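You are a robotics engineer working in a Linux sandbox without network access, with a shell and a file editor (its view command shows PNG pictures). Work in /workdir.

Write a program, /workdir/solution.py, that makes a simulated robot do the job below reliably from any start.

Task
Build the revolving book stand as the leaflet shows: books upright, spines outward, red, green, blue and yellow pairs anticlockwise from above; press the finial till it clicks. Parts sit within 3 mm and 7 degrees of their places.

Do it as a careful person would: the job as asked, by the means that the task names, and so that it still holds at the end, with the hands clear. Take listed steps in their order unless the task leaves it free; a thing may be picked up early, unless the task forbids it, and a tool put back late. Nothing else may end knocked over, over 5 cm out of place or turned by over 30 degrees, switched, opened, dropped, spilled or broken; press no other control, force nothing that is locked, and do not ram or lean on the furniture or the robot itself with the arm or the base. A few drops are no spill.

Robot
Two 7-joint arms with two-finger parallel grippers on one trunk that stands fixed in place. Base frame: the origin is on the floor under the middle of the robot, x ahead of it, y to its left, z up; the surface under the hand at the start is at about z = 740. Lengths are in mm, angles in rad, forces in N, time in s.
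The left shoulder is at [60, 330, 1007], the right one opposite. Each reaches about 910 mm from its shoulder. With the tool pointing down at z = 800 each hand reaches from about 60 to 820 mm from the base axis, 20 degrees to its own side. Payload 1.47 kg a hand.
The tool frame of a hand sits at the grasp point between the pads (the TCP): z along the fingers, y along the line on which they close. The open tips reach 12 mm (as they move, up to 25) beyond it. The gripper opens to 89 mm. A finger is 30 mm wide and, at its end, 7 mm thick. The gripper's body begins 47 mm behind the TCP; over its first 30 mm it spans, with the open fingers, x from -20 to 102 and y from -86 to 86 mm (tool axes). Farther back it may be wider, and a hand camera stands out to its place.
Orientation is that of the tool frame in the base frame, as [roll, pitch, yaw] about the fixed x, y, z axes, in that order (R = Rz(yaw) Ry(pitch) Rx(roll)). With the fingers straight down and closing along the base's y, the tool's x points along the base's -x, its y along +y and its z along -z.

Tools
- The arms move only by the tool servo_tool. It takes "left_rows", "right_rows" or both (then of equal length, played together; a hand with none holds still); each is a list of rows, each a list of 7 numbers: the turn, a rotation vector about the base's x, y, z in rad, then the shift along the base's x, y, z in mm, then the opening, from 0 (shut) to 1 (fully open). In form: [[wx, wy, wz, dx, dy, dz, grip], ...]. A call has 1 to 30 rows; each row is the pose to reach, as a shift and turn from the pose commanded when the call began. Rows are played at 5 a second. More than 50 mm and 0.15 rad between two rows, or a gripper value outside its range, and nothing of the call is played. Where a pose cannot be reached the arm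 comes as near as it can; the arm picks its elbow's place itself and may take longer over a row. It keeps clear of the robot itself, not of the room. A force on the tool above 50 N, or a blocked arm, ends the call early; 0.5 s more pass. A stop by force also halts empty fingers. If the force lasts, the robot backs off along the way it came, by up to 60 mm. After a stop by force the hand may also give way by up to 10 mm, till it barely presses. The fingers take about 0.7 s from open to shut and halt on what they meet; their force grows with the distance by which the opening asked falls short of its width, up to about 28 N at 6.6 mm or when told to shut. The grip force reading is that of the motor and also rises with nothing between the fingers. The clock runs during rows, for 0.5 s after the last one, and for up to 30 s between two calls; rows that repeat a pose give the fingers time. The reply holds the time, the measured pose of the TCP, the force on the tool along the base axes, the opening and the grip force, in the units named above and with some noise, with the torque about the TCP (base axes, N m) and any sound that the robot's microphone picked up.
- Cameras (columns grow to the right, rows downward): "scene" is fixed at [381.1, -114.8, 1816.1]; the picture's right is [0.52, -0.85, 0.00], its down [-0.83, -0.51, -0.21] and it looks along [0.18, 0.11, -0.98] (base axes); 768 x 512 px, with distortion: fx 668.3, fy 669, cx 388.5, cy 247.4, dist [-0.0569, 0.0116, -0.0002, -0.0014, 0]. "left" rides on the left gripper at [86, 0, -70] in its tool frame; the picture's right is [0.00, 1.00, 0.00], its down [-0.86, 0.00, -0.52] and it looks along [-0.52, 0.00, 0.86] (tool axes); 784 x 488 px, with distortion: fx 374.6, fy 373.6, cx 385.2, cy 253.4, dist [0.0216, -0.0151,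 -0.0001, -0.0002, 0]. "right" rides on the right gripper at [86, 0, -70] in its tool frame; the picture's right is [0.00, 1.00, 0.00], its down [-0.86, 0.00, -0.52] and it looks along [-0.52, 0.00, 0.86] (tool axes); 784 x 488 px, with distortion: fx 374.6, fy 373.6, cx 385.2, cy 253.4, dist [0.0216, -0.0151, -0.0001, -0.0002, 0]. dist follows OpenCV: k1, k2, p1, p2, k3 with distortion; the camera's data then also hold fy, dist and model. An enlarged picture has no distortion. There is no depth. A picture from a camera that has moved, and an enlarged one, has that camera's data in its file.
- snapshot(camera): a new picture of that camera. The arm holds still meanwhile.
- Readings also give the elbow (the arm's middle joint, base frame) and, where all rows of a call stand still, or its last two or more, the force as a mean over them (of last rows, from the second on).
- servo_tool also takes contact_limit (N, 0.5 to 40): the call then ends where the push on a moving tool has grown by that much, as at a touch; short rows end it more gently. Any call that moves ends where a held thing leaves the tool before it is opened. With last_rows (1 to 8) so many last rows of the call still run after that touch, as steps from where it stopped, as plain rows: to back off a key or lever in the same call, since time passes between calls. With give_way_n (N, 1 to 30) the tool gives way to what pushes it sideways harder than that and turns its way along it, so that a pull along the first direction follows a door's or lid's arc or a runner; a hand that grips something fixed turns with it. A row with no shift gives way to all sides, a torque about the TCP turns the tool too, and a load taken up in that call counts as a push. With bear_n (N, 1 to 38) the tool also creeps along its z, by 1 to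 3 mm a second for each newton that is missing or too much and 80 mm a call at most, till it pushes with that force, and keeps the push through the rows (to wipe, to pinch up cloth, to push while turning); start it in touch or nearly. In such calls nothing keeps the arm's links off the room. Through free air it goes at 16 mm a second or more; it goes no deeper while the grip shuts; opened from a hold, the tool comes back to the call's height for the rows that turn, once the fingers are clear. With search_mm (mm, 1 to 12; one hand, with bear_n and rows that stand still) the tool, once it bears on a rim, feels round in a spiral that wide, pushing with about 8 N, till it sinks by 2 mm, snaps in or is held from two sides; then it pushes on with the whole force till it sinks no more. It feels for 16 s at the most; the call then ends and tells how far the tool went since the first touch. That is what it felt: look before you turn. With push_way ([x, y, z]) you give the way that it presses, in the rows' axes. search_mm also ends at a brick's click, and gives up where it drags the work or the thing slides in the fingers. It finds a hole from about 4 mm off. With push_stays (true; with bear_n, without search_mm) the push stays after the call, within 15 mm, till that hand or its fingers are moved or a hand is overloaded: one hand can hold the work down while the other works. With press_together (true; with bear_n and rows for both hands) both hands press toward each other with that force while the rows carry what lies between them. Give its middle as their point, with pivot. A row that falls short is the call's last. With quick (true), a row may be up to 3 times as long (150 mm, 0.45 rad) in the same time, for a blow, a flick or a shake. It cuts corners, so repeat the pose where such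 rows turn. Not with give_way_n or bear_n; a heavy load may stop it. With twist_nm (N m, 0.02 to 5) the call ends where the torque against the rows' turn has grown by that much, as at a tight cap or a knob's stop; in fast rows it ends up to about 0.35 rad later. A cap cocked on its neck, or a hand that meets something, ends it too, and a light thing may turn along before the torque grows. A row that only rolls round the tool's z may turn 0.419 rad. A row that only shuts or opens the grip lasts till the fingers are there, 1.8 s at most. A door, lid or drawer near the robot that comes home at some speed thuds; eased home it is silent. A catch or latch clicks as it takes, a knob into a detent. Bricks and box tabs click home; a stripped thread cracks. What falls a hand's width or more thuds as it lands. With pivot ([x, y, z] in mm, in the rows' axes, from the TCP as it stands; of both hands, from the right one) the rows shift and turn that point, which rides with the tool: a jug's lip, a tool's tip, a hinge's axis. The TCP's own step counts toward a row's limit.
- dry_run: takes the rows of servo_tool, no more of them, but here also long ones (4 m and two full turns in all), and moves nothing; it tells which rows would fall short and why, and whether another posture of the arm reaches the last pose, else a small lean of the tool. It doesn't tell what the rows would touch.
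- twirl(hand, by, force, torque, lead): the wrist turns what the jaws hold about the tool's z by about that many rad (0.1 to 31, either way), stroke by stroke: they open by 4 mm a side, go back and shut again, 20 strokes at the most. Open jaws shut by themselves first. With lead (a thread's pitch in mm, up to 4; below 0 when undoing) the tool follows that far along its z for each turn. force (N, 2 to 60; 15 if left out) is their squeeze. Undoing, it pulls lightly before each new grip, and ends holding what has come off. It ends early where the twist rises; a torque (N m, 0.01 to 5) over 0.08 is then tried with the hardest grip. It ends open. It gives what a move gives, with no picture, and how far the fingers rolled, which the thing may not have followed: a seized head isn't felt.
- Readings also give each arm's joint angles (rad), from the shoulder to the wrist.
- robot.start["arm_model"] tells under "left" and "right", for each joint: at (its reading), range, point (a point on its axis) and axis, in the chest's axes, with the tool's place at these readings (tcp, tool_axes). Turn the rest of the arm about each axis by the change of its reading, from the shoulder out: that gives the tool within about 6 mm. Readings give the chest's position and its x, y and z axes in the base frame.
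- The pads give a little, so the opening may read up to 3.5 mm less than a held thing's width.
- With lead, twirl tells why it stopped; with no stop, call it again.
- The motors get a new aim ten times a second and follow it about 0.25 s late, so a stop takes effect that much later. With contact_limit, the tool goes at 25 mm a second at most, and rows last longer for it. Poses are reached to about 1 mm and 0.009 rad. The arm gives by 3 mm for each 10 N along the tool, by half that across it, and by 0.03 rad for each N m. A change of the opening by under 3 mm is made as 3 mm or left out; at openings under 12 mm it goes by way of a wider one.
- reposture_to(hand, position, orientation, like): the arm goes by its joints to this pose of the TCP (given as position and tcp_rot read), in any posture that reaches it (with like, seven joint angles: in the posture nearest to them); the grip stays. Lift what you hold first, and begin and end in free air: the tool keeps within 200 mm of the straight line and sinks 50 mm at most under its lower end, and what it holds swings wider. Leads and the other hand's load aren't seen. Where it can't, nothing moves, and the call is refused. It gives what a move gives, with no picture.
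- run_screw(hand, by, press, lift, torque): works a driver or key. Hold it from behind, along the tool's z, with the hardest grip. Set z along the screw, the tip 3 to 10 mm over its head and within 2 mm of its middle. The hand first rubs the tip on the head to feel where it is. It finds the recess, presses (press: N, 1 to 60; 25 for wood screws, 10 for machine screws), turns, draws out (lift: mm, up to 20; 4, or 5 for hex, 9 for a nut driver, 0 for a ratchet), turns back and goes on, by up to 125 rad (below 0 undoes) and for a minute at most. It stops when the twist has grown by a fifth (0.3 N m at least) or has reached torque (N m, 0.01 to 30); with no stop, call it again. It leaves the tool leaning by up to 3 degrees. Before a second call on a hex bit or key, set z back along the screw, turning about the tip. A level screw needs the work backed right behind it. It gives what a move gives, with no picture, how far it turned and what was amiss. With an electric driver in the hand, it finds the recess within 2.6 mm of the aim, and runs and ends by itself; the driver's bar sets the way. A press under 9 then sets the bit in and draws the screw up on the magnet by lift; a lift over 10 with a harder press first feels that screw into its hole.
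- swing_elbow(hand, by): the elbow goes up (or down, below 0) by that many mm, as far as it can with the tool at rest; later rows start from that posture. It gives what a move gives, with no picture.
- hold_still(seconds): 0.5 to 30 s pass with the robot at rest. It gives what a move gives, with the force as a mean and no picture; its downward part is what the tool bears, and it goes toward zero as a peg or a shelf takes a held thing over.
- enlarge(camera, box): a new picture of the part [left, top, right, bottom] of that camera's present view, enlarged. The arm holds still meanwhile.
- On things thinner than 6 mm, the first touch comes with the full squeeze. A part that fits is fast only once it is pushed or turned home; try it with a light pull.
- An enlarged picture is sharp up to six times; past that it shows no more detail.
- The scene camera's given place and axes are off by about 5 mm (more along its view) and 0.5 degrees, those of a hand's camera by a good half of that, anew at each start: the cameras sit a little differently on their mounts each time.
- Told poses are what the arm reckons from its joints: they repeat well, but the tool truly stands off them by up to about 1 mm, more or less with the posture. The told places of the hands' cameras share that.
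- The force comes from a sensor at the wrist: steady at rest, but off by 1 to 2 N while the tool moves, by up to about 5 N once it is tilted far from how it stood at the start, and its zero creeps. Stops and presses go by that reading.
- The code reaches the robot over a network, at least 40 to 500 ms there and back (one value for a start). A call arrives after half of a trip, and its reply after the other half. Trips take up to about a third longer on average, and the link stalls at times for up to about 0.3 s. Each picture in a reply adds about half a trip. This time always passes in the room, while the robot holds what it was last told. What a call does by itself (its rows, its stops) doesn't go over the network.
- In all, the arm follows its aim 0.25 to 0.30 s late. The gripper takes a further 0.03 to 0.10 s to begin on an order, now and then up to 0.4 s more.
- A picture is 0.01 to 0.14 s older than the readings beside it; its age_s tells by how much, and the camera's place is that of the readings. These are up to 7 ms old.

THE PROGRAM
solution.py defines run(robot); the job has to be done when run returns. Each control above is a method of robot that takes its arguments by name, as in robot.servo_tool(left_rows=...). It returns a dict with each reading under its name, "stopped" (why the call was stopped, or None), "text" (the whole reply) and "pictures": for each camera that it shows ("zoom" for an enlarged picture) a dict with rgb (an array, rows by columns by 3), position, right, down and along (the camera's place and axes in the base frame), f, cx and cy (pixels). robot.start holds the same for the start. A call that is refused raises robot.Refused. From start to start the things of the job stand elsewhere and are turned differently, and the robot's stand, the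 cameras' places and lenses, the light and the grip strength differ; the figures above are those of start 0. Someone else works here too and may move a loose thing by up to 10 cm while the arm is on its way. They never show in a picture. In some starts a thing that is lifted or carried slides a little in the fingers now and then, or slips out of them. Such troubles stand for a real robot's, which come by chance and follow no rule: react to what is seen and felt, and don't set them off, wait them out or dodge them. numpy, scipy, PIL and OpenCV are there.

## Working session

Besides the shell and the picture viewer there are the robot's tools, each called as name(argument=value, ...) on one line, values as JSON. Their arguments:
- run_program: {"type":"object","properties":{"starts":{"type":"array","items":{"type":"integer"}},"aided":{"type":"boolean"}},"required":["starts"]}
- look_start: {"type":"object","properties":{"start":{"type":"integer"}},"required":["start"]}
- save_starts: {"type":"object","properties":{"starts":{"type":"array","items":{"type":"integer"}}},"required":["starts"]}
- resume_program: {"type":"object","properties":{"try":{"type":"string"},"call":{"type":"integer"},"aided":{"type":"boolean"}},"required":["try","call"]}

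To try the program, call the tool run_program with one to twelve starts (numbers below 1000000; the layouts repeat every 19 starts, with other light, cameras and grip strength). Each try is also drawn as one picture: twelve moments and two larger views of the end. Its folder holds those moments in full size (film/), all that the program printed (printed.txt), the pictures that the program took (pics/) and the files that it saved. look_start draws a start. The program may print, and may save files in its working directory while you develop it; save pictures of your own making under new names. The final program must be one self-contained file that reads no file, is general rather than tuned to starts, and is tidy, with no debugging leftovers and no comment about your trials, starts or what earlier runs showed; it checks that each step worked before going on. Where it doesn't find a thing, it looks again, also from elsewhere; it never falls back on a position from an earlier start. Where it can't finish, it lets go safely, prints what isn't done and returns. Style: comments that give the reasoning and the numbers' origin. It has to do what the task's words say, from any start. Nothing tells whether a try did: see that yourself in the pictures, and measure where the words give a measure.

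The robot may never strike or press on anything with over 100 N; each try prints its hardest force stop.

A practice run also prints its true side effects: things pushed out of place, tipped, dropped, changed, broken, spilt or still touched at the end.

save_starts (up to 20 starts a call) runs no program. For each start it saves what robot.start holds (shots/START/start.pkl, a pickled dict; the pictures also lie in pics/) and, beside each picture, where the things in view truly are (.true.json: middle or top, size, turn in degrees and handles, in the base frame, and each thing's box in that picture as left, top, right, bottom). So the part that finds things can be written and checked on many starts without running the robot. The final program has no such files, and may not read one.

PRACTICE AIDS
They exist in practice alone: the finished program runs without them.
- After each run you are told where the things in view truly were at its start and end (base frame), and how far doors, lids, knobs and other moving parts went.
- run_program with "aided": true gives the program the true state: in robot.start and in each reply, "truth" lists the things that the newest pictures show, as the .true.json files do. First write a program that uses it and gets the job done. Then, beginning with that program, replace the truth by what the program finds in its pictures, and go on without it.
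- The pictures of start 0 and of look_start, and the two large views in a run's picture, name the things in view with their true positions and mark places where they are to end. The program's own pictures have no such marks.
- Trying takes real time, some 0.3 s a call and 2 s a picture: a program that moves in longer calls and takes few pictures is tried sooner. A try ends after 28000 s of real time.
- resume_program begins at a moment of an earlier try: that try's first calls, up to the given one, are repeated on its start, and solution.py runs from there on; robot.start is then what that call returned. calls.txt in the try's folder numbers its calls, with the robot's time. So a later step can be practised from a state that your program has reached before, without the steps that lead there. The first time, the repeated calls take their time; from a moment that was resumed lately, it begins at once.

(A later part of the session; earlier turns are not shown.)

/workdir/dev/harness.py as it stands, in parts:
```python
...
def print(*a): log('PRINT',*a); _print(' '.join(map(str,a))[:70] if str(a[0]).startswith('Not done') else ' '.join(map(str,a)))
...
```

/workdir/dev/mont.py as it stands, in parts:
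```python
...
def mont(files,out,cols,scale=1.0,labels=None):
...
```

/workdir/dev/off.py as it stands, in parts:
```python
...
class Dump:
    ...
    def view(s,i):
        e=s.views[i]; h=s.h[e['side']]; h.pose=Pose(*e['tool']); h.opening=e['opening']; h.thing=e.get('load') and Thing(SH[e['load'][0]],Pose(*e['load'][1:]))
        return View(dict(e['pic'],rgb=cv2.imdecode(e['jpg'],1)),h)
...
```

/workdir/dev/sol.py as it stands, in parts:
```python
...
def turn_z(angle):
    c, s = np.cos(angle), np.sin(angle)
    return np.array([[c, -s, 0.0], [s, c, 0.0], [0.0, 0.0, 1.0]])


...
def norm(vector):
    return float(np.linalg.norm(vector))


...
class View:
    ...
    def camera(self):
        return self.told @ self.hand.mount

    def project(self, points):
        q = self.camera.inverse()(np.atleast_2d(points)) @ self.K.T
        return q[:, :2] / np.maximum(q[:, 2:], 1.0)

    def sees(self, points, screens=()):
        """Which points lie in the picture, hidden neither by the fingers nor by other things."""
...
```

```bash
cd /workdir && cat src/10_base.py src/12_shapes.py; cat dev/harness.py dev/drive.py dev/ov.py dev/lg.sh
```

```text
"""Builds the revolving book stand in the leaflet's order."""
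import itertools
from collections import Counter
from contextlib import suppress
from functools import partial

import cv2
import numpy as np
from scipy import ndimage
from scipy.spatial import cKDTree
from scipy.spatial.transform import Rotation

PI = np.pi
UP = np.array([0.0, 0.0, 1.0])
TABLE = 740.0
TRAY = 748.0
FULL_OPENING = 89.0
SHOULDER = {"left": np.array([60.0, 330.0, 1007.0]), "right": np.array([60.0, -330.0, 1007.0])}
CAMERA_TILT = 0.543


class Trouble(Exception):
    """A step did not work out."""


class OutOfReach(Trouble):
    """An arm stopped short in free air."""


def turn(vector):
    return Rotation.from_rotvec(np.array(vector, float)).as_matrix()


def turn_z(angle):
    c, s = np.cos(angle), np.sin(angle)
    return np.array([[c, -s, 0.0], [s, c, 0.0], [0.0, 0.0, 1.0]])


def turn_vector(matrix):
    return Rotation.from_matrix(matrix).as_rotvec()


def wrap(angle, period=2 * PI):
    return (angle + period / 2) % period - period / 2


def norm(vector):
    return float(np.linalg.norm(vector))


def unit(vector):
    return vector / norm(vector)


def grid(*axes):
    return np.stack(np.meshgrid(*axes, indexing="ij"), axis=-1).reshape(-1, len(axes)).astype(float)


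def at_height(point, z):
    return np.array([point[0], point[1], z], float)


def distances(points, others):
    """How far each point is from the nearest of the others, seen from above."""
    return cKDTree(others[:, :2]).query(points[:, :2])[0]


class Pose:
    """A place p and axes R; `a @ b` chains two poses, `a(points)` carries points along."""

    def __init__(self, p=(0, 0, 0), R=np.eye(3)):
        self.p, self.R = np.array(p, float), np.array(R, float)

    def __call__(self, points):
        return np.asarray(points, float) @ self.R.T + self.p

    def __matmul__(self, other):
        return Pose(self(other.p), self.R @ other.R)

    def inverse(self):
        return Pose(-self.p @ self.R, self.R.T)

    def shifted(self, by):
        return Pose(self.p + by, self.R)

    def toward(self, other, share):
        return Pose(self.p + share * (other.p - self.p), turn(share * turn_vector(other.R @ self.R.T)) @ self.R)

    def angle_to(self, other):
        return norm(turn_vector(self.R @ other.R.T))

    @property
    def yaw(self):
        """Taken from the y axis, which stays level when a hand tilts about its closing line."""
        return float(np.arctan2(-self.R[0, 1], self.R[1, 1]))


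def upright(point, yaw=0.0):
    return Pose(point, turn_z(yaw))


def nudged(pose, step, about=(0, 0, 0)):
    """The pose after a shift and a turn (six numbers) in its own axes, about a point of its own."""
    R = turn(step[3:])
    return pose @ Pose(np.add(step[:3], about) - R @ about, R)


def tool_pose(point, heading, tilt=0.0):
    """Fingers down with the camera on the side `heading`; `tilt` swings the tips to that side."""
    return Pose(point, turn_z(heading) @ np.diag([1.0, -1.0, -1.0]) @ turn([0, tilt, 0]))


def heading_of(tool):
    return wrap(tool.yaw + PI)


def tip_reach(opening):
    """How far the tips stand beyond the TCP: they swing on 55 mm links, from 25 mm at an
    opening of 18 mm to 12 mm when fully open."""
    return np.sqrt(55.0 ** 2 - ((opening - 18.0) / 2) ** 2) - 30.0
# ---------------------------------------------------------------------------------------------
# Shapes. Sizes were measured in enlarged hand-camera pictures of the kit. Each part's frame
# lies in the middle of its underside with z up.
# ---------------------------------------------------------------------------------------------

FOOT_HEIGHT, SPINDLE_HEIGHT, RING_HEIGHT = 18.0, 156.0, 8.0
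PLATE, STOREY, TOP_PLATE, BOSS = 15.0, 80.0, 8.0, 14.0
HOLE_AT, SLOT_AT, SLOT_DEPTH, PIN_DEPTH = 65.0, (44.0, -13.5), 9.0, 8.0
DECK_SEAT = TABLE + FOOT_HEIGHT + RING_HEIGHT
TOP_SEAT = DECK_SEAT + PLATE + STOREY
POST_TIPS = TOP_SEAT + 10
FINIAL_SEAT = TOP_SEAT + TOP_PLATE + BOSS + 1
SPINDLE_TOP = TABLE + SPINDLE_HEIGHT


def line(a, b, count):
    """Edge samples are rows of a point and the edge's direction there."""
    a, b = np.array(a, float), np.array(b, float)
    shares = (np.arange(count) + 1) / (count + 1)
    return np.c_[a + np.outer(shares, b - a), np.tile((b - a) / norm(b - a), (count, 1))]


def circle(centre, radius, count):
    a = np.arange(count) * 2 * PI / count
    return np.c_[centre + radius * np.c_[np.cos(a), np.sin(a), 0 * a], -np.sin(a), np.cos(a), 0 * a]


def fourfold(*samples):
    rows = np.vstack(samples).reshape(-1, 3)
    return np.vstack([(rows @ turn_z(k * PI / 2).T).reshape(-1, 6) for k in range(4)])


def box_corners(box):
    return grid(*zip(*box))


def box_points(box, spacing):
    return grid(*[np.linspace(a, b, int((b - a) / spacing) + 2) for a, b in zip(*box)])


def box_edges(box, spacing):
    return np.vstack([line(a, b, max(8, int(norm(b - a) / spacing)))
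                      for a, b in itertools.combinations(box_corners(box), 2) if (a != b).sum() == 1])


def behind_boxes(points, eye, boxes):
    """Which points a box hides. Boxes are shrunk by 0.3 mm so as not to hide their own edges."""
    hidden = np.zeros(len(points), bool)
    way = eye - points + 1e-9
    for low, high in boxes:
        a, b = (np.add(low, 0.3) - points) / way, (np.add(high, -0.3) - points) / way
        enter, leave = np.minimum(a, b).max(1), np.maximum(a, b).min(1)
        hidden |= (enter < leave) & (leave > 0) & (enter < 1)
    return hidden


def gaps_to(points, pose, boxes):
    """How far each point is from boxes at a pose."""
    q = pose.inverse()(points)
    return np.min([np.linalg.norm(np.maximum(np.maximum(low - q, q - high), 0), axis=1) for low, high in boxes], axis=0)


class Shape:
    """A part's colour, its visible edges, boxes that block the view, and points that fill its bulk."""

    def __init__(self, name, colour, edges, boxes, bulk=None):
        self.name, self.colour, self.boxes = name, colour, boxes
        self.edges = np.vstack([np.zeros((0, 6)), *edges])
        self.cloud = np.vstack([box_points(box, 7) for box in bulk or boxes])
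        self.middle = UP * self.cloud[:, 2].max() / 2

    @property
    def size(self):
        return np.ptp(self.cloud, axis=0)

    def outline(self, eye):
        return self.edges[~behind_boxes(self.edges[:, :3], eye, self.boxes)]


class Turned(Shape):
    """A turned part, from its profile of (z, radius); its outline depends on the viewpoint."""

    def __init__(self, name, colour, profile, rims, boxes, spacing):
        super().__init__(name, colour, [circle((0, 0, z), r, count) for z, r, count in rims], boxes)
        self.profile = np.array(profile, float)
        self.flank = np.vstack([line((r0, 0, z0), (r1, 0, z1), max(1, int((z1 - z0) / spacing)))
                                for (z0, r0), (z1, r1) in zip(profile, profile[1:]) if z1 - z0 > 1])
        self.cloud = np.vstack([circle((0, 0, z), r, 4 * int(r / 4 + 2))[:, :3]
                                for a, b in zip(self.profile, self.profile[1:])
                                for z, r in np.linspace(a, b, int(norm(b - a) / 7) + 2)])

    def outline(self, eye):
        r, _, z, dr, _, dz = self.flank.T
        grazing = (r + dr / dz * (eye[2] - z)) / (np.hypot(eye[0], eye[1]) + 1e-9)
        samples = [self.edges]
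        for side in (1, -1):
            a = np.arctan2(eye[1], eye[0]) + side * np.arccos(np.clip(grazing, -1, 1))
            c, s = np.cos(a), np.sin(a)
            samples.append(np.c_[r * c, r * s, z, dr * c, dr * s, dz][abs(grazing) < 1])
        samples = np.vstack(samples)
        way = eye - samples[:, :3]
        way /= np.linalg.norm(way, axis=1, keepdims=True)
        ray = samples[:, None, :3] + np.geomspace(0.7, 150, 40)[:, None] * way[:, None]
        bulk = np.interp(ray[..., 2], *self.profile.T, left=0, right=0)
        return samples[~(np.hypot(ray[..., 0], ray[..., 1]) < bulk - 0.1).any(1)]


FOOT = Turned("foot", "walnut", [(0, 70), (7.5, 70), (18, 55.5), (18.01, 4), (151, 4), (156, 2)],
              [(7.5, 70, 80), (156, 2, 16)],
              [((-x, -y, 0), (x, y, 13)) for x, y in ((69, 17), (61, 37), (50, 50), (37, 61), (17, 69))]
              + [((-4, -4, 13), (4, 4, 156))], 4)
RING = Turned("bearing ring", "brass", [(0, 18), (8, 18)], [(0, 18, 40), (8, 18, 60), (8, 4.4, 30)],
              [((-16, -16, 0), (16, 16, 8))], 3)
LOWER_DECK = Shape("lower deck", "walnut", [
    fourfold(line((75, -75, 15), (75, 75, 15), 24), line((75, -75, 0), (75, 75, 0), 8),
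             circle((HOLE_AT, HOLE_AT, 15), 4.25, 16),
             line((18, -10.75, 15), (70, -10.75, 15), 10), line((18, -16.25, 15), (70, -16.25, 15), 10),
             line((15.5, -15.5, 95), (15.5, 15.5, 95), 8)),
    circle((0, 0, 95), 4.55, 24)],
    [((-75, -75, 0), (75, 75, 15)), ((-15.5, -15.5, 15), (15.5, 15.5, 95))])
TOP_DECK = Shape("top deck", "walnut", [
    fourfold(line((75, -75, 8), (75, 75, 8), 24), line((75, -75, 0), (75, 75, 0), 8),
             circle((HOLE_AT, HOLE_AT, 8), 4.75, 20)),
    circle((0, 0, 22), 18, 30), circle((0, 0, 22), 4.4, 24)],
    [((-75, -75, 0), (75, 75, 8)), ((-13, -13, 8), (13, 13, 22))])
PARTITION_BOX = ((-25.85, -2.5, 0.1), (25.85, 2.5, 88.9))
PARTITION = Shape("partition", "pale", [box_edges(PARTITION_BOX, 5)], [PARTITION_BOX])
POST = Turned("post", "walnut",
              [(0, 2), (4, 3.9), (8, 3.9), (8.01, 6.7), (17, 6.7), (19, 4.8), (22, 6.3), (26, 4.6), (42, 6.2),
               (54, 6.2), (70, 4.7), (75, 6.3), (79, 4.8), (81, 6.7), (89, 6.7), (89.01, 3.9), (94, 3.9),
               (98.2, 2.2)],
              [(8.01, 6.7, 30), (89, 6.7, 36), (98.2, 2.2, 16)], [((-6.5, -6.5, 0), (6.5, 6.5, 98))], 2.5)
FINIAL = Turned("finial", "brass", [(0, 11), (13, 11), (15.5, 5.8), (21, 9.7), (24, 9.9), (31, 4)],
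                [(0, 11, 40), (0, 4.2, 20), (13, 11, 40), (31, 4, 12)], [((-10, -10, 0), (10, 10, 31))], 1.2)
FINIAL_DROOP = 0.11    # on its side it tips by this angle onto its bulb
# A book's spine faces its +x and bears a label near the top. The pages lie a little inside the covers.
BOOK = Shape("book", "white", [
    *[line((-25, y, z), (23, y, z), 8) for y in (-12.05, 12.05) for z in (0.3, 70.1)],
    *[line((-23, y, 69.2), (21, y, 69.2), 14) for y in (-9.85, 9.85)],
    *[line((x, -9.5, z), (x, 9.5, z), 10) for x, z in ((-23.5, 1.5), (-23.5, 68.5), (21.3, 69.2), (24.7, 0.5))],
    *[line((x, side * y, 0), (x, side * y, 70), 8)
      for x, y in ((-24.2, 9.7), (-24.9, 11.9), (22.8, 12.1)) for side in (-1, 1)],
    line((24.2, -11, 69.3), (24.2, 11, 69.3), 5),
    *[line((25, -8.6, z), (25, 8.6, z), 8) for z in (44.3, 60.3)],
    *[line((25, y, 44.3), (25, y, 60.3), 5) for y in (-8.6, 8.6)]],
    [((-23.2, -11.6, 1.4), (24.4, 11.6, 68.3))], bulk=[((-25, -12, 0), (25, 12, 70))])
BOOK_REVERSED = upright([-2.2, 0, 0], PI)    # turned end for end about the middle of its pages
SAME_UPSIDE_DOWN = (RING, PARTITION, POST)
BROAD = (FOOT, LOWER_DECK, TOP_DECK)    # too broad to tip over, or to be turned over
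WEIGHTS = {FOOT: 11.5, LOWER_DECK: 3.0, TOP_DECK: 1.7}    # N, by the wrist's sensor; the rest weigh under 1


def tray(name, x, y, racks):
    """The rim stands only 3 mm above the tray's floor, so it counts as barring fingers from outside only."""
    rim = [((-x, a, 0), (x, a + 5, 7)) for a in (-y, y - 5)] + [((a, -y, 0), (a + 5, y, 7)) for a in (-x, x - 5)]
    return Shape(name, "pale", [], rim + racks)


RACK_SLOTS = (-130, -88, -46, -4)
TRAYS = [tray("left tray", 170, 145, [((x - 8, -110, 8), (x + 8, -70, 23)) for x in RACK_SLOTS]),
         tray("right tray", 135, 125, [((-110, -105, 8), (-80, 105, 18))])]
# What the trays' racks are made to hold.
RACKED = {TRAYS[0]: [(PARTITION, upright([x, -90, 8], PI / 2)) for x in RACK_SLOTS],
          TRAYS[1]: [(POST, upright([-95, y, 10])) for y in (-84, -28, 28, 84)]}
LEAFLET = Shape("leaflet", "any", [], [((0, -210, 0), (2, 210, 330))])
LEAFLET_LEAN = 0.555


def finger_boxes(opening):
    """The fingers' bulk in the tool frame, as one hand's camera shows the other hand."""
    gap, tip = opening / 2, tip_reach(opening)
    finger = [((-15, gap, tip - 42), (15, gap + 6.5, tip)),                  # the thin end
              ((-8.5, gap, tip - 18), (8.5, gap + 15, tip - 7.5)),           # the rib on its back
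              ((-15, gap, tip - 52), (15, gap + 15, tip - 18)),
              ((-15, gap, tip - 55), (15, gap + 20, tip - 41)),              # the linkage
              ((-15, gap + 3, tip - 75), (15, gap + 36, tip - 52)),
              ((-15, gap + 20, tip - 85), (15, min(gap + 60, 86), tip - 62))]
    return finger + [((low[0], -high[1], low[2]), (high[0], -low[1], high[2])) for low, high in finger]


PADS = np.array([0.0, 0.0, 18.0])    # the middle of a grip
# Palm, wrist, camera and the camera's bracket.
BODY_BOXES = [((-28, -60, -85), (28, 60, -47)), ((-53, -55, -300), (42, 55, -83)),
              ((74, -16, -100), (110, 16, -58)), ((30, -10, -130), (90, 10, -80))]


def clearance(points, tool, opening):
    """The gap between the hand at a pose and the nearest of these points, up to 20 mm."""
    own = tool.inverse()(points)
    near = points[((own > (-73, -106, -320)) & (own < (130, 106, 45))).all(1)]
    return gaps_to(near, tool, finger_boxes(opening) + BODY_BOXES).min(initial=20)


def lowest(pose, boxes):
    return pose(np.vstack([box_corners(box) for box in boxes]))[:, 2].min()


class Thing:
    """A part and where it was last seen or put."""

    def __init__(self, shape, pose, cover=None):
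        self.shape, self.pose, self.cover = shape, pose, cover
        self.home = None    # where it was last taken from
        self.seat = None    # its pose on the lower deck, once it is there

    def at(self, pose):
        return Thing(self.shape, pose, self.cover)

    @property
    def colours(self):
        return [self.shape.colour, self.cover] if self.cover else [self.shape.colour]

    @property
    def cloud(self):
        return self.pose(self.shape.cloud)

    @property
    def middle(self):
        return self.pose(self.shape.middle)

    @property
    def bottom(self):
        return self.cloud[:, 2].min()

    @property
    def top(self):
        return self.cloud[:, 2].max()

    @property
    def stands(self):
        return self.pose.R[2, 2] > 0.85

    @property
    def slant(self):
        """The turn, in its own axes, that would lay it flat on its lowest face."""
        up = self.pose.R[2]
        return np.cross(np.sign(up) * (abs(up) == abs(up).max()), up)

    def turn_by(self, vector):
        self.pose = nudged(self.pose, np.r_[0, 0, 0, vector], self.shape.middle)

    def simplify(self):
        """Of poses that look alike, takes the one with z upward and, for a turned part, y level."""
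        if self.shape in SAME_UPSIDE_DOWN and self.pose.R[2, 2] < -0.1:
            self.turn_by([0, PI, 0])
        if isinstance(self.shape, Turned) and not self.stands:
            self.turn_by([0, 0, np.arctan2(-self.pose.R[2, 1], -self.pose.R[2, 0])])

    def __str__(self):
        return f"{self.cover} {self.shape.name}" if self.cover else self.shape.name
import pickle as _pk, time as _time, os as _os, traceback as _tb
np.set_printoptions(precision=2,suppress=True,linewidth=200)
_PLAN=[]; _RNG=[]; _JOB=[]; _LOG=[]; _VIEWS=[]; _CROPS=[]; _N=[0]; _T=[0.0]; _TRUTH=[None]; _FITS=[]
def log(*a):
    _LOG.append('%d %.0f '%(_N[0],_T[0])+' '.join(('%.2f'%x if isinstance(x,float) else str(x)) for x in a))
    open('log.txt','a').write(_LOG[-1]+'\n')
def ps(p): return '%s yaw %.2f lean %s'%(p.p,np.degrees(p.yaw),np.degrees(np.arcsin(np.clip(p.R[:2,2],-1,1))))
class _Spy:
    def __init__(s,r): s.r=r; s.start=r.start; s.Refused=r.Refused
    def __getattr__(s,n):
        f=getattr(s.r,n)
        def g(**k):
            _N[0]+=1
            try:
                r=f(**k)
            except Exception as e: log('REFUSED',n,e); raise
            _T[0]=r.get('clock',_T[0])
            if r.get('truth'): _TRUTH[0]=r['truth']
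            if n in('servo_tool','reposture_to','swing_elbow'):
                side=k.get('hand') or ('left' if 'left_rows' in k else 'right'); rows=k.get(side+'_rows',[[0]*7])
                opt={a:b for a,b in k.items() if a in('contact_limit','bear_n','search_mm','give_way_n')}
                ex={a:b for a,b in r.items() if not(a.startswith(('left','right','chest')) or a in('clock','text','pictures','truth')) and b}
                log('  .',side[0],n[:3],len(rows),np.round(rows[-1][3:6],1),*opt.items(),'->',r[side+'_position'],'F',r[side+'_ft_force'],'o',r[side+'_opening'],'j357',np.array(r[side+'_joint angles'])[[2,4,6]],ex or '')
            if n=='dry_run': log('DRY',len(list(k.values())[0]),np.round(list(k.values())[0][-1],1),r['text'][:150])
            return r
        return g
_vi=View.__init__
def _vinit(s,pic,hand):
    _vi(s,pic,hand); s.n=len(_VIEWS)
    _VIEWS.append(dict(side=hand.side,call=_N[0],jpg=cv2.imencode('.jpg',np.ascontiguousarray(pic['rgb'],np.uint8),[1,98,cv2.IMWRITE_JPEG_SAMPLING_FACTOR,cv2.IMWRITE_JPEG_SAMPLING_FACTOR_444])[1],pic={k:v for k,v in pic.items() if k!='rgb'},tool=(hand.pose.p,hand.pose.R),opening=hand.opening,truth=_TRUTH[0],load=hand.thing and (hand.thing.shape.name,hand.thing.pose.p,hand.thing.pose.R)))
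View.__init__=_vinit
_bf=best_fit
def best_fit(shape,guess,views,spread,about=(0,0,0),screens=()):
    f=_bf(shape,guess,views,spread,about,screens)
    log('fit#%d'%len(_FITS),shape.name,[getattr(v,'n',-1) for v in views],'s=%.2f'%f.support,ps(f.pose),'step',f.step[:3],np.degrees(f.step[3:]))
    _FITS.append(dict(shape=shape.name,guess=(guess.p,guess.R),pose=(f.pose.p,f.pose.R),views=[getattr(v,'n',-1) for v in views],spread=spread,about=about,support=f.support,screens=[(t.shape.name,t.pose.p,t.pose.R) for t in screens]))
    return f
_print=print
def print(*a): log('PRINT',*a); _print(' '.join(map(str,a))[:70] if str(a[0]).startswith('Not done') else ' '.join(map(str,a)))
def _dump(hands):
    _pk.dump(dict(views=_VIEWS,fits=_FITS,mount={h.side:(h.mount.p,h.mount.R) for h in hands},balance={h.side:h.balance for h in hands}),open('dump.pkl','wb'))
import re as _re, io as _io, zlib as _zl
_SH={s.name:s for s in (FOOT,RING,LOWER_DECK,TOP_DECK,PARTITION,POST,FINIAL,BOOK,LEAFLET,*TRAYS)}
class _P(_pk.Pickler):
    def persistent_id(s,o):
        if isinstance(o,Shape): return o.name
        if isinstance(o,_Spy): return 'robot'
def _vget(s):
    d=dict(s.__dict__); d.pop('smooth'); d.pop('masks',None); d['rgb']=cv2.imencode('.jpg',s.rgb,[1,95])[1]; return d
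def _vset(s,d):
    s.__dict__.update(d); s.rgb=cv2.imdecode(d['rgb'],1); s.smooth=cv2.GaussianBlur(s.rgb.astype(np.float32),(0,0),0.9); s.masks={}
View.__getstate__=_vget; View.__setstate__=_vset
import sys as _sys, types as _ty
_m=_ty.ModuleType('_ck'); _sys.modules['_ck']=_m
for _c in (Job,Hand,View,Pose,Thing,Grasp,Table): _c.__module__='_ck'; setattr(_m,_c.__name__,_c)
def _wrap(cls,name,show):
    f=getattr(cls,name)
    def g(s,*a,**k):
        r=f(s,*a,**k); log(name.upper(),*show(s,r,*a)); return r
    setattr(cls,name,g)
_wrap(Bench,'restock',lambda s,r,*a:['missing',[(k.name,c) for k,c in s.missing() if k in a[2]],len(s.table.fixtures),'; '.join('%s %s %.0f%s'%(t,t.pose.p.round(),np.degrees(t.pose.yaw),'' if t.stands else ' up %s'%t.pose.R[2]) for t in s.loose[::-1] if t.shape in a[2])])
_pick=Bench.pick
def _pick2(s,h,t):
    g=s.trying
    log('PICK',t,ps(t.pose),'up',t.pose.R[2],'bottom',float(t.bottom),*(['grasp',ps(g),'w',float(g.width),'room',float(h.room(s.obstacles(t),g,g.opening)),'cost',float(g.cost),'set',float(g.set_tilt)] if g else []))
    return _pick(s,h,t)
Bench.pick=_pick2
_wrap(Job,'see_finial',lambda s,r,*a:[float(r)])
_wrap(Bench,'calibrate_on',lambda s,r,h,d:[h.mount.p,np.degrees(turn_vector(h.mount.R))])
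_sl=Bench.see_load
def _sl2(s,h):
    was=h.held
    try: _sl(s,h)
    finally: log('SEE_LOAD',h.thing,'n',len(h.trace.edges),'moved',h.held.p-was.p,np.degrees(turn_vector(h.held.R@was.R.T)))
Bench.see_load=_sl2
_wrap(Hand,'lower',lambda s,r,*a:[s.thing,r,s.thing.pose.p,float(a[0])])
_wrap(Hand,'settle',lambda s,r,*a:[ps(a[0].inverse()@s.thing.pose)])
_wrap(Job,'see_book',lambda s,r,*a:[ps(r)])
_att=Job.attempt
def _attempt(s,name,hand,step):
    if name==_STOP: raise SystemExit
    if _re.search(_SKIP,name): return True
    log('STEP',name)
    tr=s.__dict__.pop('troubles')
    b=_io.BytesIO(); _P(b).dump((s,name,_N[0])); open('ck_%d.pkl'%_N[0],'wb').write(b.getvalue())
    s.troubles=tr
    return _att(s,name,hand,step)
Job.attempt=_attempt
def run(robot):
    robot=_Spy(robot)
    if _CK:
        class U(_pk.Unpickler):
            def persistent_load(s,i): return robot if i=='robot' else _SH[i]
        import base64
        job,first,_N[0]=U(_io.BytesIO(base64.b64decode(_CK))).load()
        job.troubles=Trouble,robot.Refused,ValueError,IndexError,cv2.error
    else: job,first=Job(robot),None
    try:
        steps=list(job.steps()); k=[n for n,_,_ in steps].index(first) if first else 0
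        if hasattr(job,'work'): job.work(steps[k:])
        else:
            for st in steps[k:]: job.attempt(*st)
    except SystemExit: pass
    except Trouble as t: print(t)
    except Exception: print(_tb.format_exc()[-700:])
    _dump([job.left,job.right])
_cal=calibrate
def calibrate(*a):
    r=_cal(*a); log('MISFIT',r[1]); return r
Hand.stuck=False
"""ov.py RUN cols size fit[:viewpos]...  (or vN for a plain view) -> dev/a.png"""
from off import *
D=Dump(sys.argv[1]); out=[];lab=[]; size=int(sys.argv[3])
for a in sys.argv[4:]:
    if a[0]=='v': v=D.view(int(a[1:])); out.append(cv2.resize(v.rgb,None,fx=size/488,fy=size/488,interpolation=cv2.INTER_AREA)); lab.append(a); continue
    f=D.fits[int(a.split(':')[0])]; vs=f['views'] if ':' not in a else [f['views'][int(a.split(':')[1])]]
    for i in vs: out.append(crop(D.view(i),SH[f['shape']],Pose(*f['pose']),size)); lab.append('%s v%d %.2f'%(a,i,f['support']))
mont(out,'/workdir/dev/a.png',int(sys.argv[2]),1,lab)
#!/bin/bash
# lg.sh RUN [from call] [to call] [egrep pattern]
awk -v a=${2:-0} -v b=${3:-99999} '$1>=a&&$1<=b' /workdir/runs/$1/log.txt | grep -E -- "${4:-.}" | sed 's/  */ /g; s/\[ /[/g; s/ \]/]/g; s/the force on the tool changed by as much.*/TOUCH/; s/(.contact_limit., /CL/' | cut -c1-${W:-200}
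```

```bash
cd /workdir && W=190 dev/lg.sh 047_start170 238 300 'fit#|PICK|SEE_LOAD|SETTLE|LOWER|STEP|PRINT' | head -50
```

```text
238 415 fit#296 partition [60] s=0.96 [522.29 -38. 771.82] yaw -90.46 lean [0.38 -0.6] step [-0.16 0.6 -0.05] [-0.38 0.59 -0.26]
238 415 STEP partition 3
240 418 fit#297 partition [61] s=0.72 [356.98 91.73 746.35] yaw 89.23 lean [-0.94 1.27] step [-2.21 -0.28 -1.23] [-0.95 0.99 -0.85]
243 421 fit#298 partition [62] s=0.92 [355.33 89.43 744.4] yaw 89.63 lean [0.09 2.16] step [-1.58 0.87 -1.98] [1.03 0.9 0.43]
243 421 PICK partition [355.41 91.88 748.88] yaw 89.63 lean [0.09 2.16] up [-0.04 0. 1.] bottom 748.00 grasp [355.56 95.18 836.43] yaw -90.37 lean [-0.09 -2.16] w 5.00 room 15.00 cost 0.00 s
247 425 fit#299 partition [63] s=0.73 [354.66 91.4 748.71] yaw 89.27 lean [0.21 2.22] step [-0.31 0.43 0.] [-0.07 0.07 -0.23]
255 441 fit#300 partition [64] s=0.32 [464.07 -69.07 882.94] yaw 179.83 lean [0.14 -0.08] step [0.01 0. 0.04] [0. 0.01 0.]
255 441 fit#301 partition [64] s=0.68 [459.7 -69.05 883.69] yaw 179.83 lean [2.06 -0.09] step [2.07 -0. 0.76] [0. -1.91 0.]
255 441 fit#302 partition [64] s=0.52 [463.94 -69.08 871.93] yaw 179.83 lean [2.09 -0.08] step [-2.05 0. 5.82] [0. -0.52 0.]
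255 441 fit#303 partition [64] s=0.48 [463.99 -69.07 881.95] yaw 179.83 lean [0.55 -0.09] step [-0.41 -0. 0.17] [-0. -0.3 -0.]
255 441 fit#304 partition [64] s=0.52 [463.74 -69.07 873.17] yaw 179.83 lean [0.49 -0.08] step [-0.09 0. -0.79] [0. 0.42 0.]
255 441 fit#305 partition [64] s=0.75 [463.74 -68.41 873.17] yaw -179.96 lean [0.49 -0.24] step [0. -0.43 -0.] [-0.16 0. 0.22]
255 441 SEE_LOAD partition n 24 moved [0.31 0.65 9.73] [-0.15 0.34 -0.21]
256 441 fit#306 lower deck [65] s=0.96 [508.63 -83.1 766.02] yaw -0.21 lean [-0.09 -0.16] step [0.22 -0.66 0.16] [0.15 -0.08 -0.01]
258 443 fit#307 partition [66] s=0.44 [459.98 -67.8 798.01] yaw -179.95 lean [0.22 -0.05] step [0.03 0. -0.11] [0. 0.02 0.]
258 443 fit#308 partition [66] s=0.76 [459.63 -67.8 796.09] yaw -179.95 lean [5.79 -0.04] step [-7.29 -0. -2.32] [-0. -5.55 -0.]
258 443 fit#309 partition [66] s=0.32 [459.59 -67.81 792.94] yaw -179.96 lean [0.5 -0.05] step [0.03 -0. -0.47] [-0. 0.2 -0.]
258 443 fit#310 partition [66] s=0.40 [460.26 -67.8 797.25] yaw -179.95 lean [0.22 -0.05] step [-0.24 0. 0.24] [0. 0.13 0.]
258 443 fit#311 partition [66] s=0.32 [458.23 -67.84 784.01] yaw -179.96 lean [1.26 -0.05] step [0.33 0. -0.3] [0. 0.33 0.]
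258 443 fit#312 partition [66] s=0.75 [459.98 -67.79 798.01] yaw -179.83 lean [0.22 -0.03] step [0. -0.04 -0.] [0.02 0. 0.12]
258 443 SEE_LOAD partition n 24 moved [0.01 0.01 0.11] [0.02 -0.02 -0.12]
259 443 fit#313 lower deck [67] s=0.99 [508.63 -82.92 765.82] yaw -0.24 lean [-0.01 0.02] step [0.07 0.32 -0.2] [-0.18 0.08 -0.03]
260 445 SETTLE [0.19 -0.29 -0.44] yaw -0.15 lean [-0.16 0.01]
262 449 LOWER partition None [464.9 -69.24 770.17] 771.81
265 452 fit#314 partition [68] s=0.73 [464.28 -69.62 771.85] yaw 179.53 lean [0.19 0.11] step [0.25 0.31 0.05] [0.09 -0.2 -0.23]
265 452 STEP partition 4
267 455 fit#315 partition [69] s=0.81 [481.48 94.68 747.2] yaw 89.96 lean [-0.02 0.3] step [-0.41 0.11 -0.7] [-0.07 0.26 0.05]
270 458 fit#316 partition [70] s=0.97 [481.34 94.92 747.31] yaw 89.81 lean [-0.05 0.24] step [0.2 0.17 0.11] [-0.04 -0.06 -0.16]
270 458 PICK partition [481.29 94.78 747.9] yaw 89.81 lean [-0. 0.] up [-0. -0. 1.] bottom 748.00 grasp [481.29 94.78 835.51] yaw 89.81 lean [0. -0.] w 5.00 room 15.00 cost 0.00 set 0.00
274 463 fit#317 partition [71] s=0.77 [481.39 94.99 747.79] yaw 90.01 lean [-0.07 0.18] step [0.21 -0.01 -0.06] [-0.01 0.1 0.1]
281 473 fit#318 partition [72] s=0.20 [494.35 -126.39 882.8] yaw 89.56 lean [0.09 0.15] step [0.17 0. 0.15] [0. 0.08 -0.]
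281 473 fit#319 partition [72] s=0.48 [494.31 -131.76 879.53] yaw 89.56 lean [0.09 0.17] step [-5.17 -0. -3.13] [-0. 0.1 0.]
281 473 fit#320 partition [72] s=0.72 [494.31 -129.11 870.8] yaw 89.56 lean [0.11 2.36] step [0.14 0. 0.13] [0. 1.28 -0.]
281 473 fit#321 partition [72] s=0.72 [494.31 -129.14 870.89] yaw 89.56 lean [0.11 2.34] step [0.1 0. -1.18] [0. 1.38 -0.]
281 473 fit#322 partition [72] s=0.72 [494.31 -129.07 870.7] yaw 89.56 lean [0.11 2.38] step [0.15 -0. 2.56] [-0. 1.1 -0.]
281 473 fit#323 partition [72] s=0.83 [494.5 -129.11 870.8] yaw 89.94 lean [-0.15 2.36] step [0. 0.17 -0.] [-0.26 0. 0.37]
281 473 SEE_LOAD partition n 18 moved [2.67 -0.2 11.84] [0.25 2.29 -0.37]
282 473 fit#324 lower deck [73] s=0.07 [508.36 -83.21 765.7] yaw 0.37 lean [-0.11 0.] step [-0.35 -0.31 -0.12] [0.02 -0.1 0.61]
282 473 fit#325 lower deck [73] s=0.90 [508.24 -82.98 765.73] yaw -40.38 lean [-0.03 0.09] step [-0.31 -0.27 -0.09] [-0.04 -0.06 -0.03]
282 473 fit#326 lower deck [73] s=0.90 [508.24 -82.98 765.73] yaw -40.38 lean [-0.03 0.09] step [-0.34 -0.22 -0.09] [-0.04 -0.05 -8.05]
282 473 fit#327 lower deck [73] s=0.90 [508.24 -82.98 765.73] yaw -40.38 lean [-0.03 0.08] step [-0.37 -0.17 -0.08] [-0.04 -0.05 -16.07]
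282 473 fit#328 lower deck [73] s=0.10 [511.99 -87.92 765.72] yaw -15.84 lean [0.12 -0.08] step [4.74 -3.9 -0.1] [0.06 0.15 0.45]
282 473 fit#329 lower deck [73] s=0.10 [507.46 -81.98 765.79] yaw 1.91 lean [-0.09 0.03] step [-1.37 0.76 -0.03] [-0. -0.08 10.17]
282 473 fit#330 lower deck [73] s=0.07 [508.35 -83.35 765.78] yaw 0.40 lean [-0.1 0.03] step [-0.36 -0.42 -0.04] [-0.01 -0.09 0.64]
282 473 fit#331 lower deck [73] s=0.06 [507.2 -79.21 765.9] yaw 9.68 lean [0.02 -0.01] step [-0.9 3.84 0.09] [0.04 0.02 1.89]
282 473 fit#332 lower deck [73] s=0.06 [507.24 -80.22 765.88] yaw 17.35 lean [-0.03 0.01] step [-0.62 2.97 0.06] [0.01 -0.02 1.54]
282 473 fit#333 lower deck [73] s=0.90 [508.25 -82.98 765.73] yaw 49.62 lean [-0.03 0.08] step [-0.37 0.15 -0.09] [-0.06 0.02 25.79]
282 473 fit#334 lower deck [73] s=0.90 [508.24 -82.98 765.73] yaw 49.62 lean [-0.03 0.08] step [-0.35 0.21 -0.09] [-0.06 0.03 17.77]
282 473 fit#335 lower deck [73] s=0.90 [508.24 -82.98 765.73] yaw 49.62 lean [-0.03 0.09] step [-0.32 0.26 -0.09] [-0.06 0.03 9.75]
284 478 fit#336 partition [74] s=0.72 [465.08 -110.12 797.18] yaw 49.68 lean [0.09 0.04] step [0.09 -0. -0.05] [0. 0.03 -0.]
```

```bash
cd /workdir && W=230 dev/lg.sh 047_start163 485 760 'PICK|STEP|PRINT|RESTOCK' | head -50; ls runs/047_start163 runs/047_start163/film | head -70 | tr '\n' ' '
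```

```text
486 730 PICK post [379.3 -352.62 750.02] yaw -0.00 lean [0.7 0.07] up [-0.01 -0. 1.] bottom 750.00 grasp [380.46 -352.5 844.96] yaw 180.00 lean [-0.7 -0.07] w 13.00 room 15.00 cost 0.00 set 0.00
496 745 PRINT post 2, attempt 1: the post slipped out of the fingers
504 757 RESTOCK missing [('post', None)] 3 post [381. -241. 751.] 0; post [381. -297. 751.] 0; blue book [555. -238. 749.] 178; blue book [463. -412. 748.] -178; yellow book [555. -354. 748.] 179; yellow book [463. -296. 748.] -17
517 786 RESTOCK missing [('post', None)] 3 post [381. -241. 751.] 0; post [381. -297. 751.] 0; blue book [555. -238. 749.] 178; blue book [463. -412. 748.] -178; yellow book [556. -354. 748.] 179; yellow book [463. -296. 748.] -17
532 822 RESTOCK missing [('post', None)] 3 post [381. -241. 751.] 0; post [381. -297. 751.] 0; blue book [555. -238. 749.] 178; blue book [463. -412. 748.] -178; yellow book [556. -354. 748.] 179; yellow book [463. -296. 748.] -17
540 847 PICK post [379.22 -296.93 750.02] yaw -0.00 lean [0.57 0.39] up [-0.01 -0.01 1.] bottom 750.00 grasp [380.16 -296.28 844.96] yaw -150.00 lean [-0.57 -0.39] w 13.00 room 15.00 cost 0.00 set 0.00
562 873 STEP post 3
568 879 PICK post [379.8 -240.86 750.02] yaw -0.00 lean [0.08 0.48] up [-0. -0.01 1.] bottom 750.00 grasp [379.93 -240.07 844.96] yaw -105.00 lean [-0.08 -0.48] w 13.00 room 15.00 cost 0.00 set 0.00
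592 909 STEP post 4
592 909 PRINT post 4, attempt 1: no post is in sight
601 922 RESTOCK missing [('post', None)] 3 blue book [555. -238. 749.] 178; blue book [463. -412. 748.] -178; yellow book [556. -354. 748.] 179; yellow book [463. -296. 748.] -179; red book [556. -296. 748.] -177; green book [463.
612 969 RESTOCK missing [('post', None)] 3 blue book [556. -238. 748.] 178; blue book [463. -411. 748.] -178; yellow book [556. -354. 748.] 179; yellow book [464. -296. 748.] -179; red book [556. -296. 748.] -177; green book [463.
627 1002 RESTOCK missing [('post', None)] 3 blue book [556. -238. 748.] 178; blue book [463. -411. 748.] -178; yellow book [556. -354. 748.] 179; yellow book [464. -296. 748.] -179; red book [556. -296. 748.] -177; green book [463
630 1022 PRINT post 4, attempt 2: no post is in sight
639 1038 RESTOCK missing [('post', None)] 3 blue book [556. -238. 748.] 178; blue book [463. -411. 748.] -178; yellow book [556. -354. 748.] 179; yellow book [464. -296. 748.] -179; red book [556. -296. 748.] -177; green book [463
651 1085 RESTOCK missing [('post', None)] 3 blue book [556. -238. 748.] 178; blue book [464. -411. 748.] -178; yellow book [556. -354. 748.] 179; yellow book [463. -296. 748.] -179; red book [556. -296. 748.] -177; green book [463
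668 1124 RESTOCK missing [('post', None)] 3 blue book [556. -238. 748.] 178; blue book [464. -411. 748.] -178; yellow book [556. -354. 748.] 179; yellow book [463. -296. 748.] -179; red book [556. -296. 748.] -177; green book [463
670 1142 PRINT post 4, attempt 3: no post is in sight
678 1157 RESTOCK missing [('post', None)] 3 blue book [556. -238. 748.] 178; blue book [464. -411. 748.] -178; yellow book [556. -354. 748.] 179; yellow book [463. -296. 748.] -179; red book [556. -296. 748.] -177; green book [463
690 1205 RESTOCK missing [('post', None)] 3 blue book [556. -238. 749.] 179; blue book [464. -411. 748.] -177; yellow book [556. -354. 749.] 179; yellow book [464. -296. 748.] -179; red book [555. -295. 748.] -176; green book [463
707 1241 RESTOCK missing [] 3 post [536. -341. 760.] 109 up [-0.71 -0. 0.7]; blue book [556. -238. 749.] 179; blue book [464. -411. 748.] -177; yellow book [556. -354. 749.] 179; yellow book [464. -296. 748.] -179; red book [555. 
713 1263 PRINT post 4, attempt 4: the post is not where it was seen
721 1278 RESTOCK missing [('post', None)] 3 blue book [556. -238. 748.] 178; blue book [464. -411. 748.] -177; yellow book [556. -354. 748.] 180; yellow book [463. -296. 747.] -179; red book [556. -296. 748.] -177; green book [463
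733 1326 RESTOCK missing [('post', None)] 3 blue book [556. -238. 748.] 178; blue book [463. -411. 748.] -178; yellow book [556. -354. 748.] 179; yellow book [464. -296. 748.] -179; red book [555. -296. 749.] -177; green book [463
748 1361 RESTOCK missing [('post', None)] 3 blue book [556. -238. 748.] 178; blue book [463. -411. 748.] -178; yellow book [556. -354. 748.] 179; yellow book [464. -296. 748.] -179; red book [555. -296. 749.] -177; green book [463
750 1379 PRINT post 4, attempt 5: no post is in sight
759 1394 RESTOCK missing [('post', None)] 3 blue book [555. -238. 748.] 178; blue book [463. -411. 748.] -178; yellow book [555. -353. 748.] 179; yellow book [463. -296. 747.] -179; red book [556. -295. 748.] -177; green book [463
runs/047_start163: calls.txt ck_0.pkl ck_107.pkl ck_134.pkl ck_214.pkl ck_241.pkl ck_270.pkl ck_453.pkl ck_481.pkl ck_56.pkl ck_562.pkl ck_592.pkl ck_81.pkl dump.pkl film film.png log.txt pics printed.txt solution.py  runs/047_start163/film: 00_0s.png 01_55s.png 02_127s.png 03_197s.png 04_318s.png 05_489s.png 06_674s.png 07_893s.png 08_1139s.png 09_1429s.png 10_1789s.png 11_2234s.png 
```

```bash
cd /workdir/dev && export OMP_NUM_THREADS=1 OPENBLAS_NUM_THREADS=1 && cat > t163.py <<'E'
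from off import *
D=Dump('047_start163')
P=np.array([412,-12,747.])
d=turn_z(np.radians(-54))[:,0]
out=[];lab=[]
for i,e in enumerate(D.views):
    if 496<=e['call']<=670:
        v=D.view(i); u=v.project(P)[0]
        if v.sees(P[None])[0]:
            k=2.0*norm(v.camera.p-P)/v.K[0,0]
            img=cv2.warpAffine(v.rgb,np.array([[k,0,150-k*u[0]],[0,k,150-k*u[1]]]),(300,300),flags=cv2.INTER_CUBIC)
            out.append(img); lab.append('v%d c%d %s'%(i,e['call'],e['side'][0]))
print(len(out))
mont(out[:25],'a.png',5,1,lab[:25])
E
python3 t163.py
```

```text
35
```

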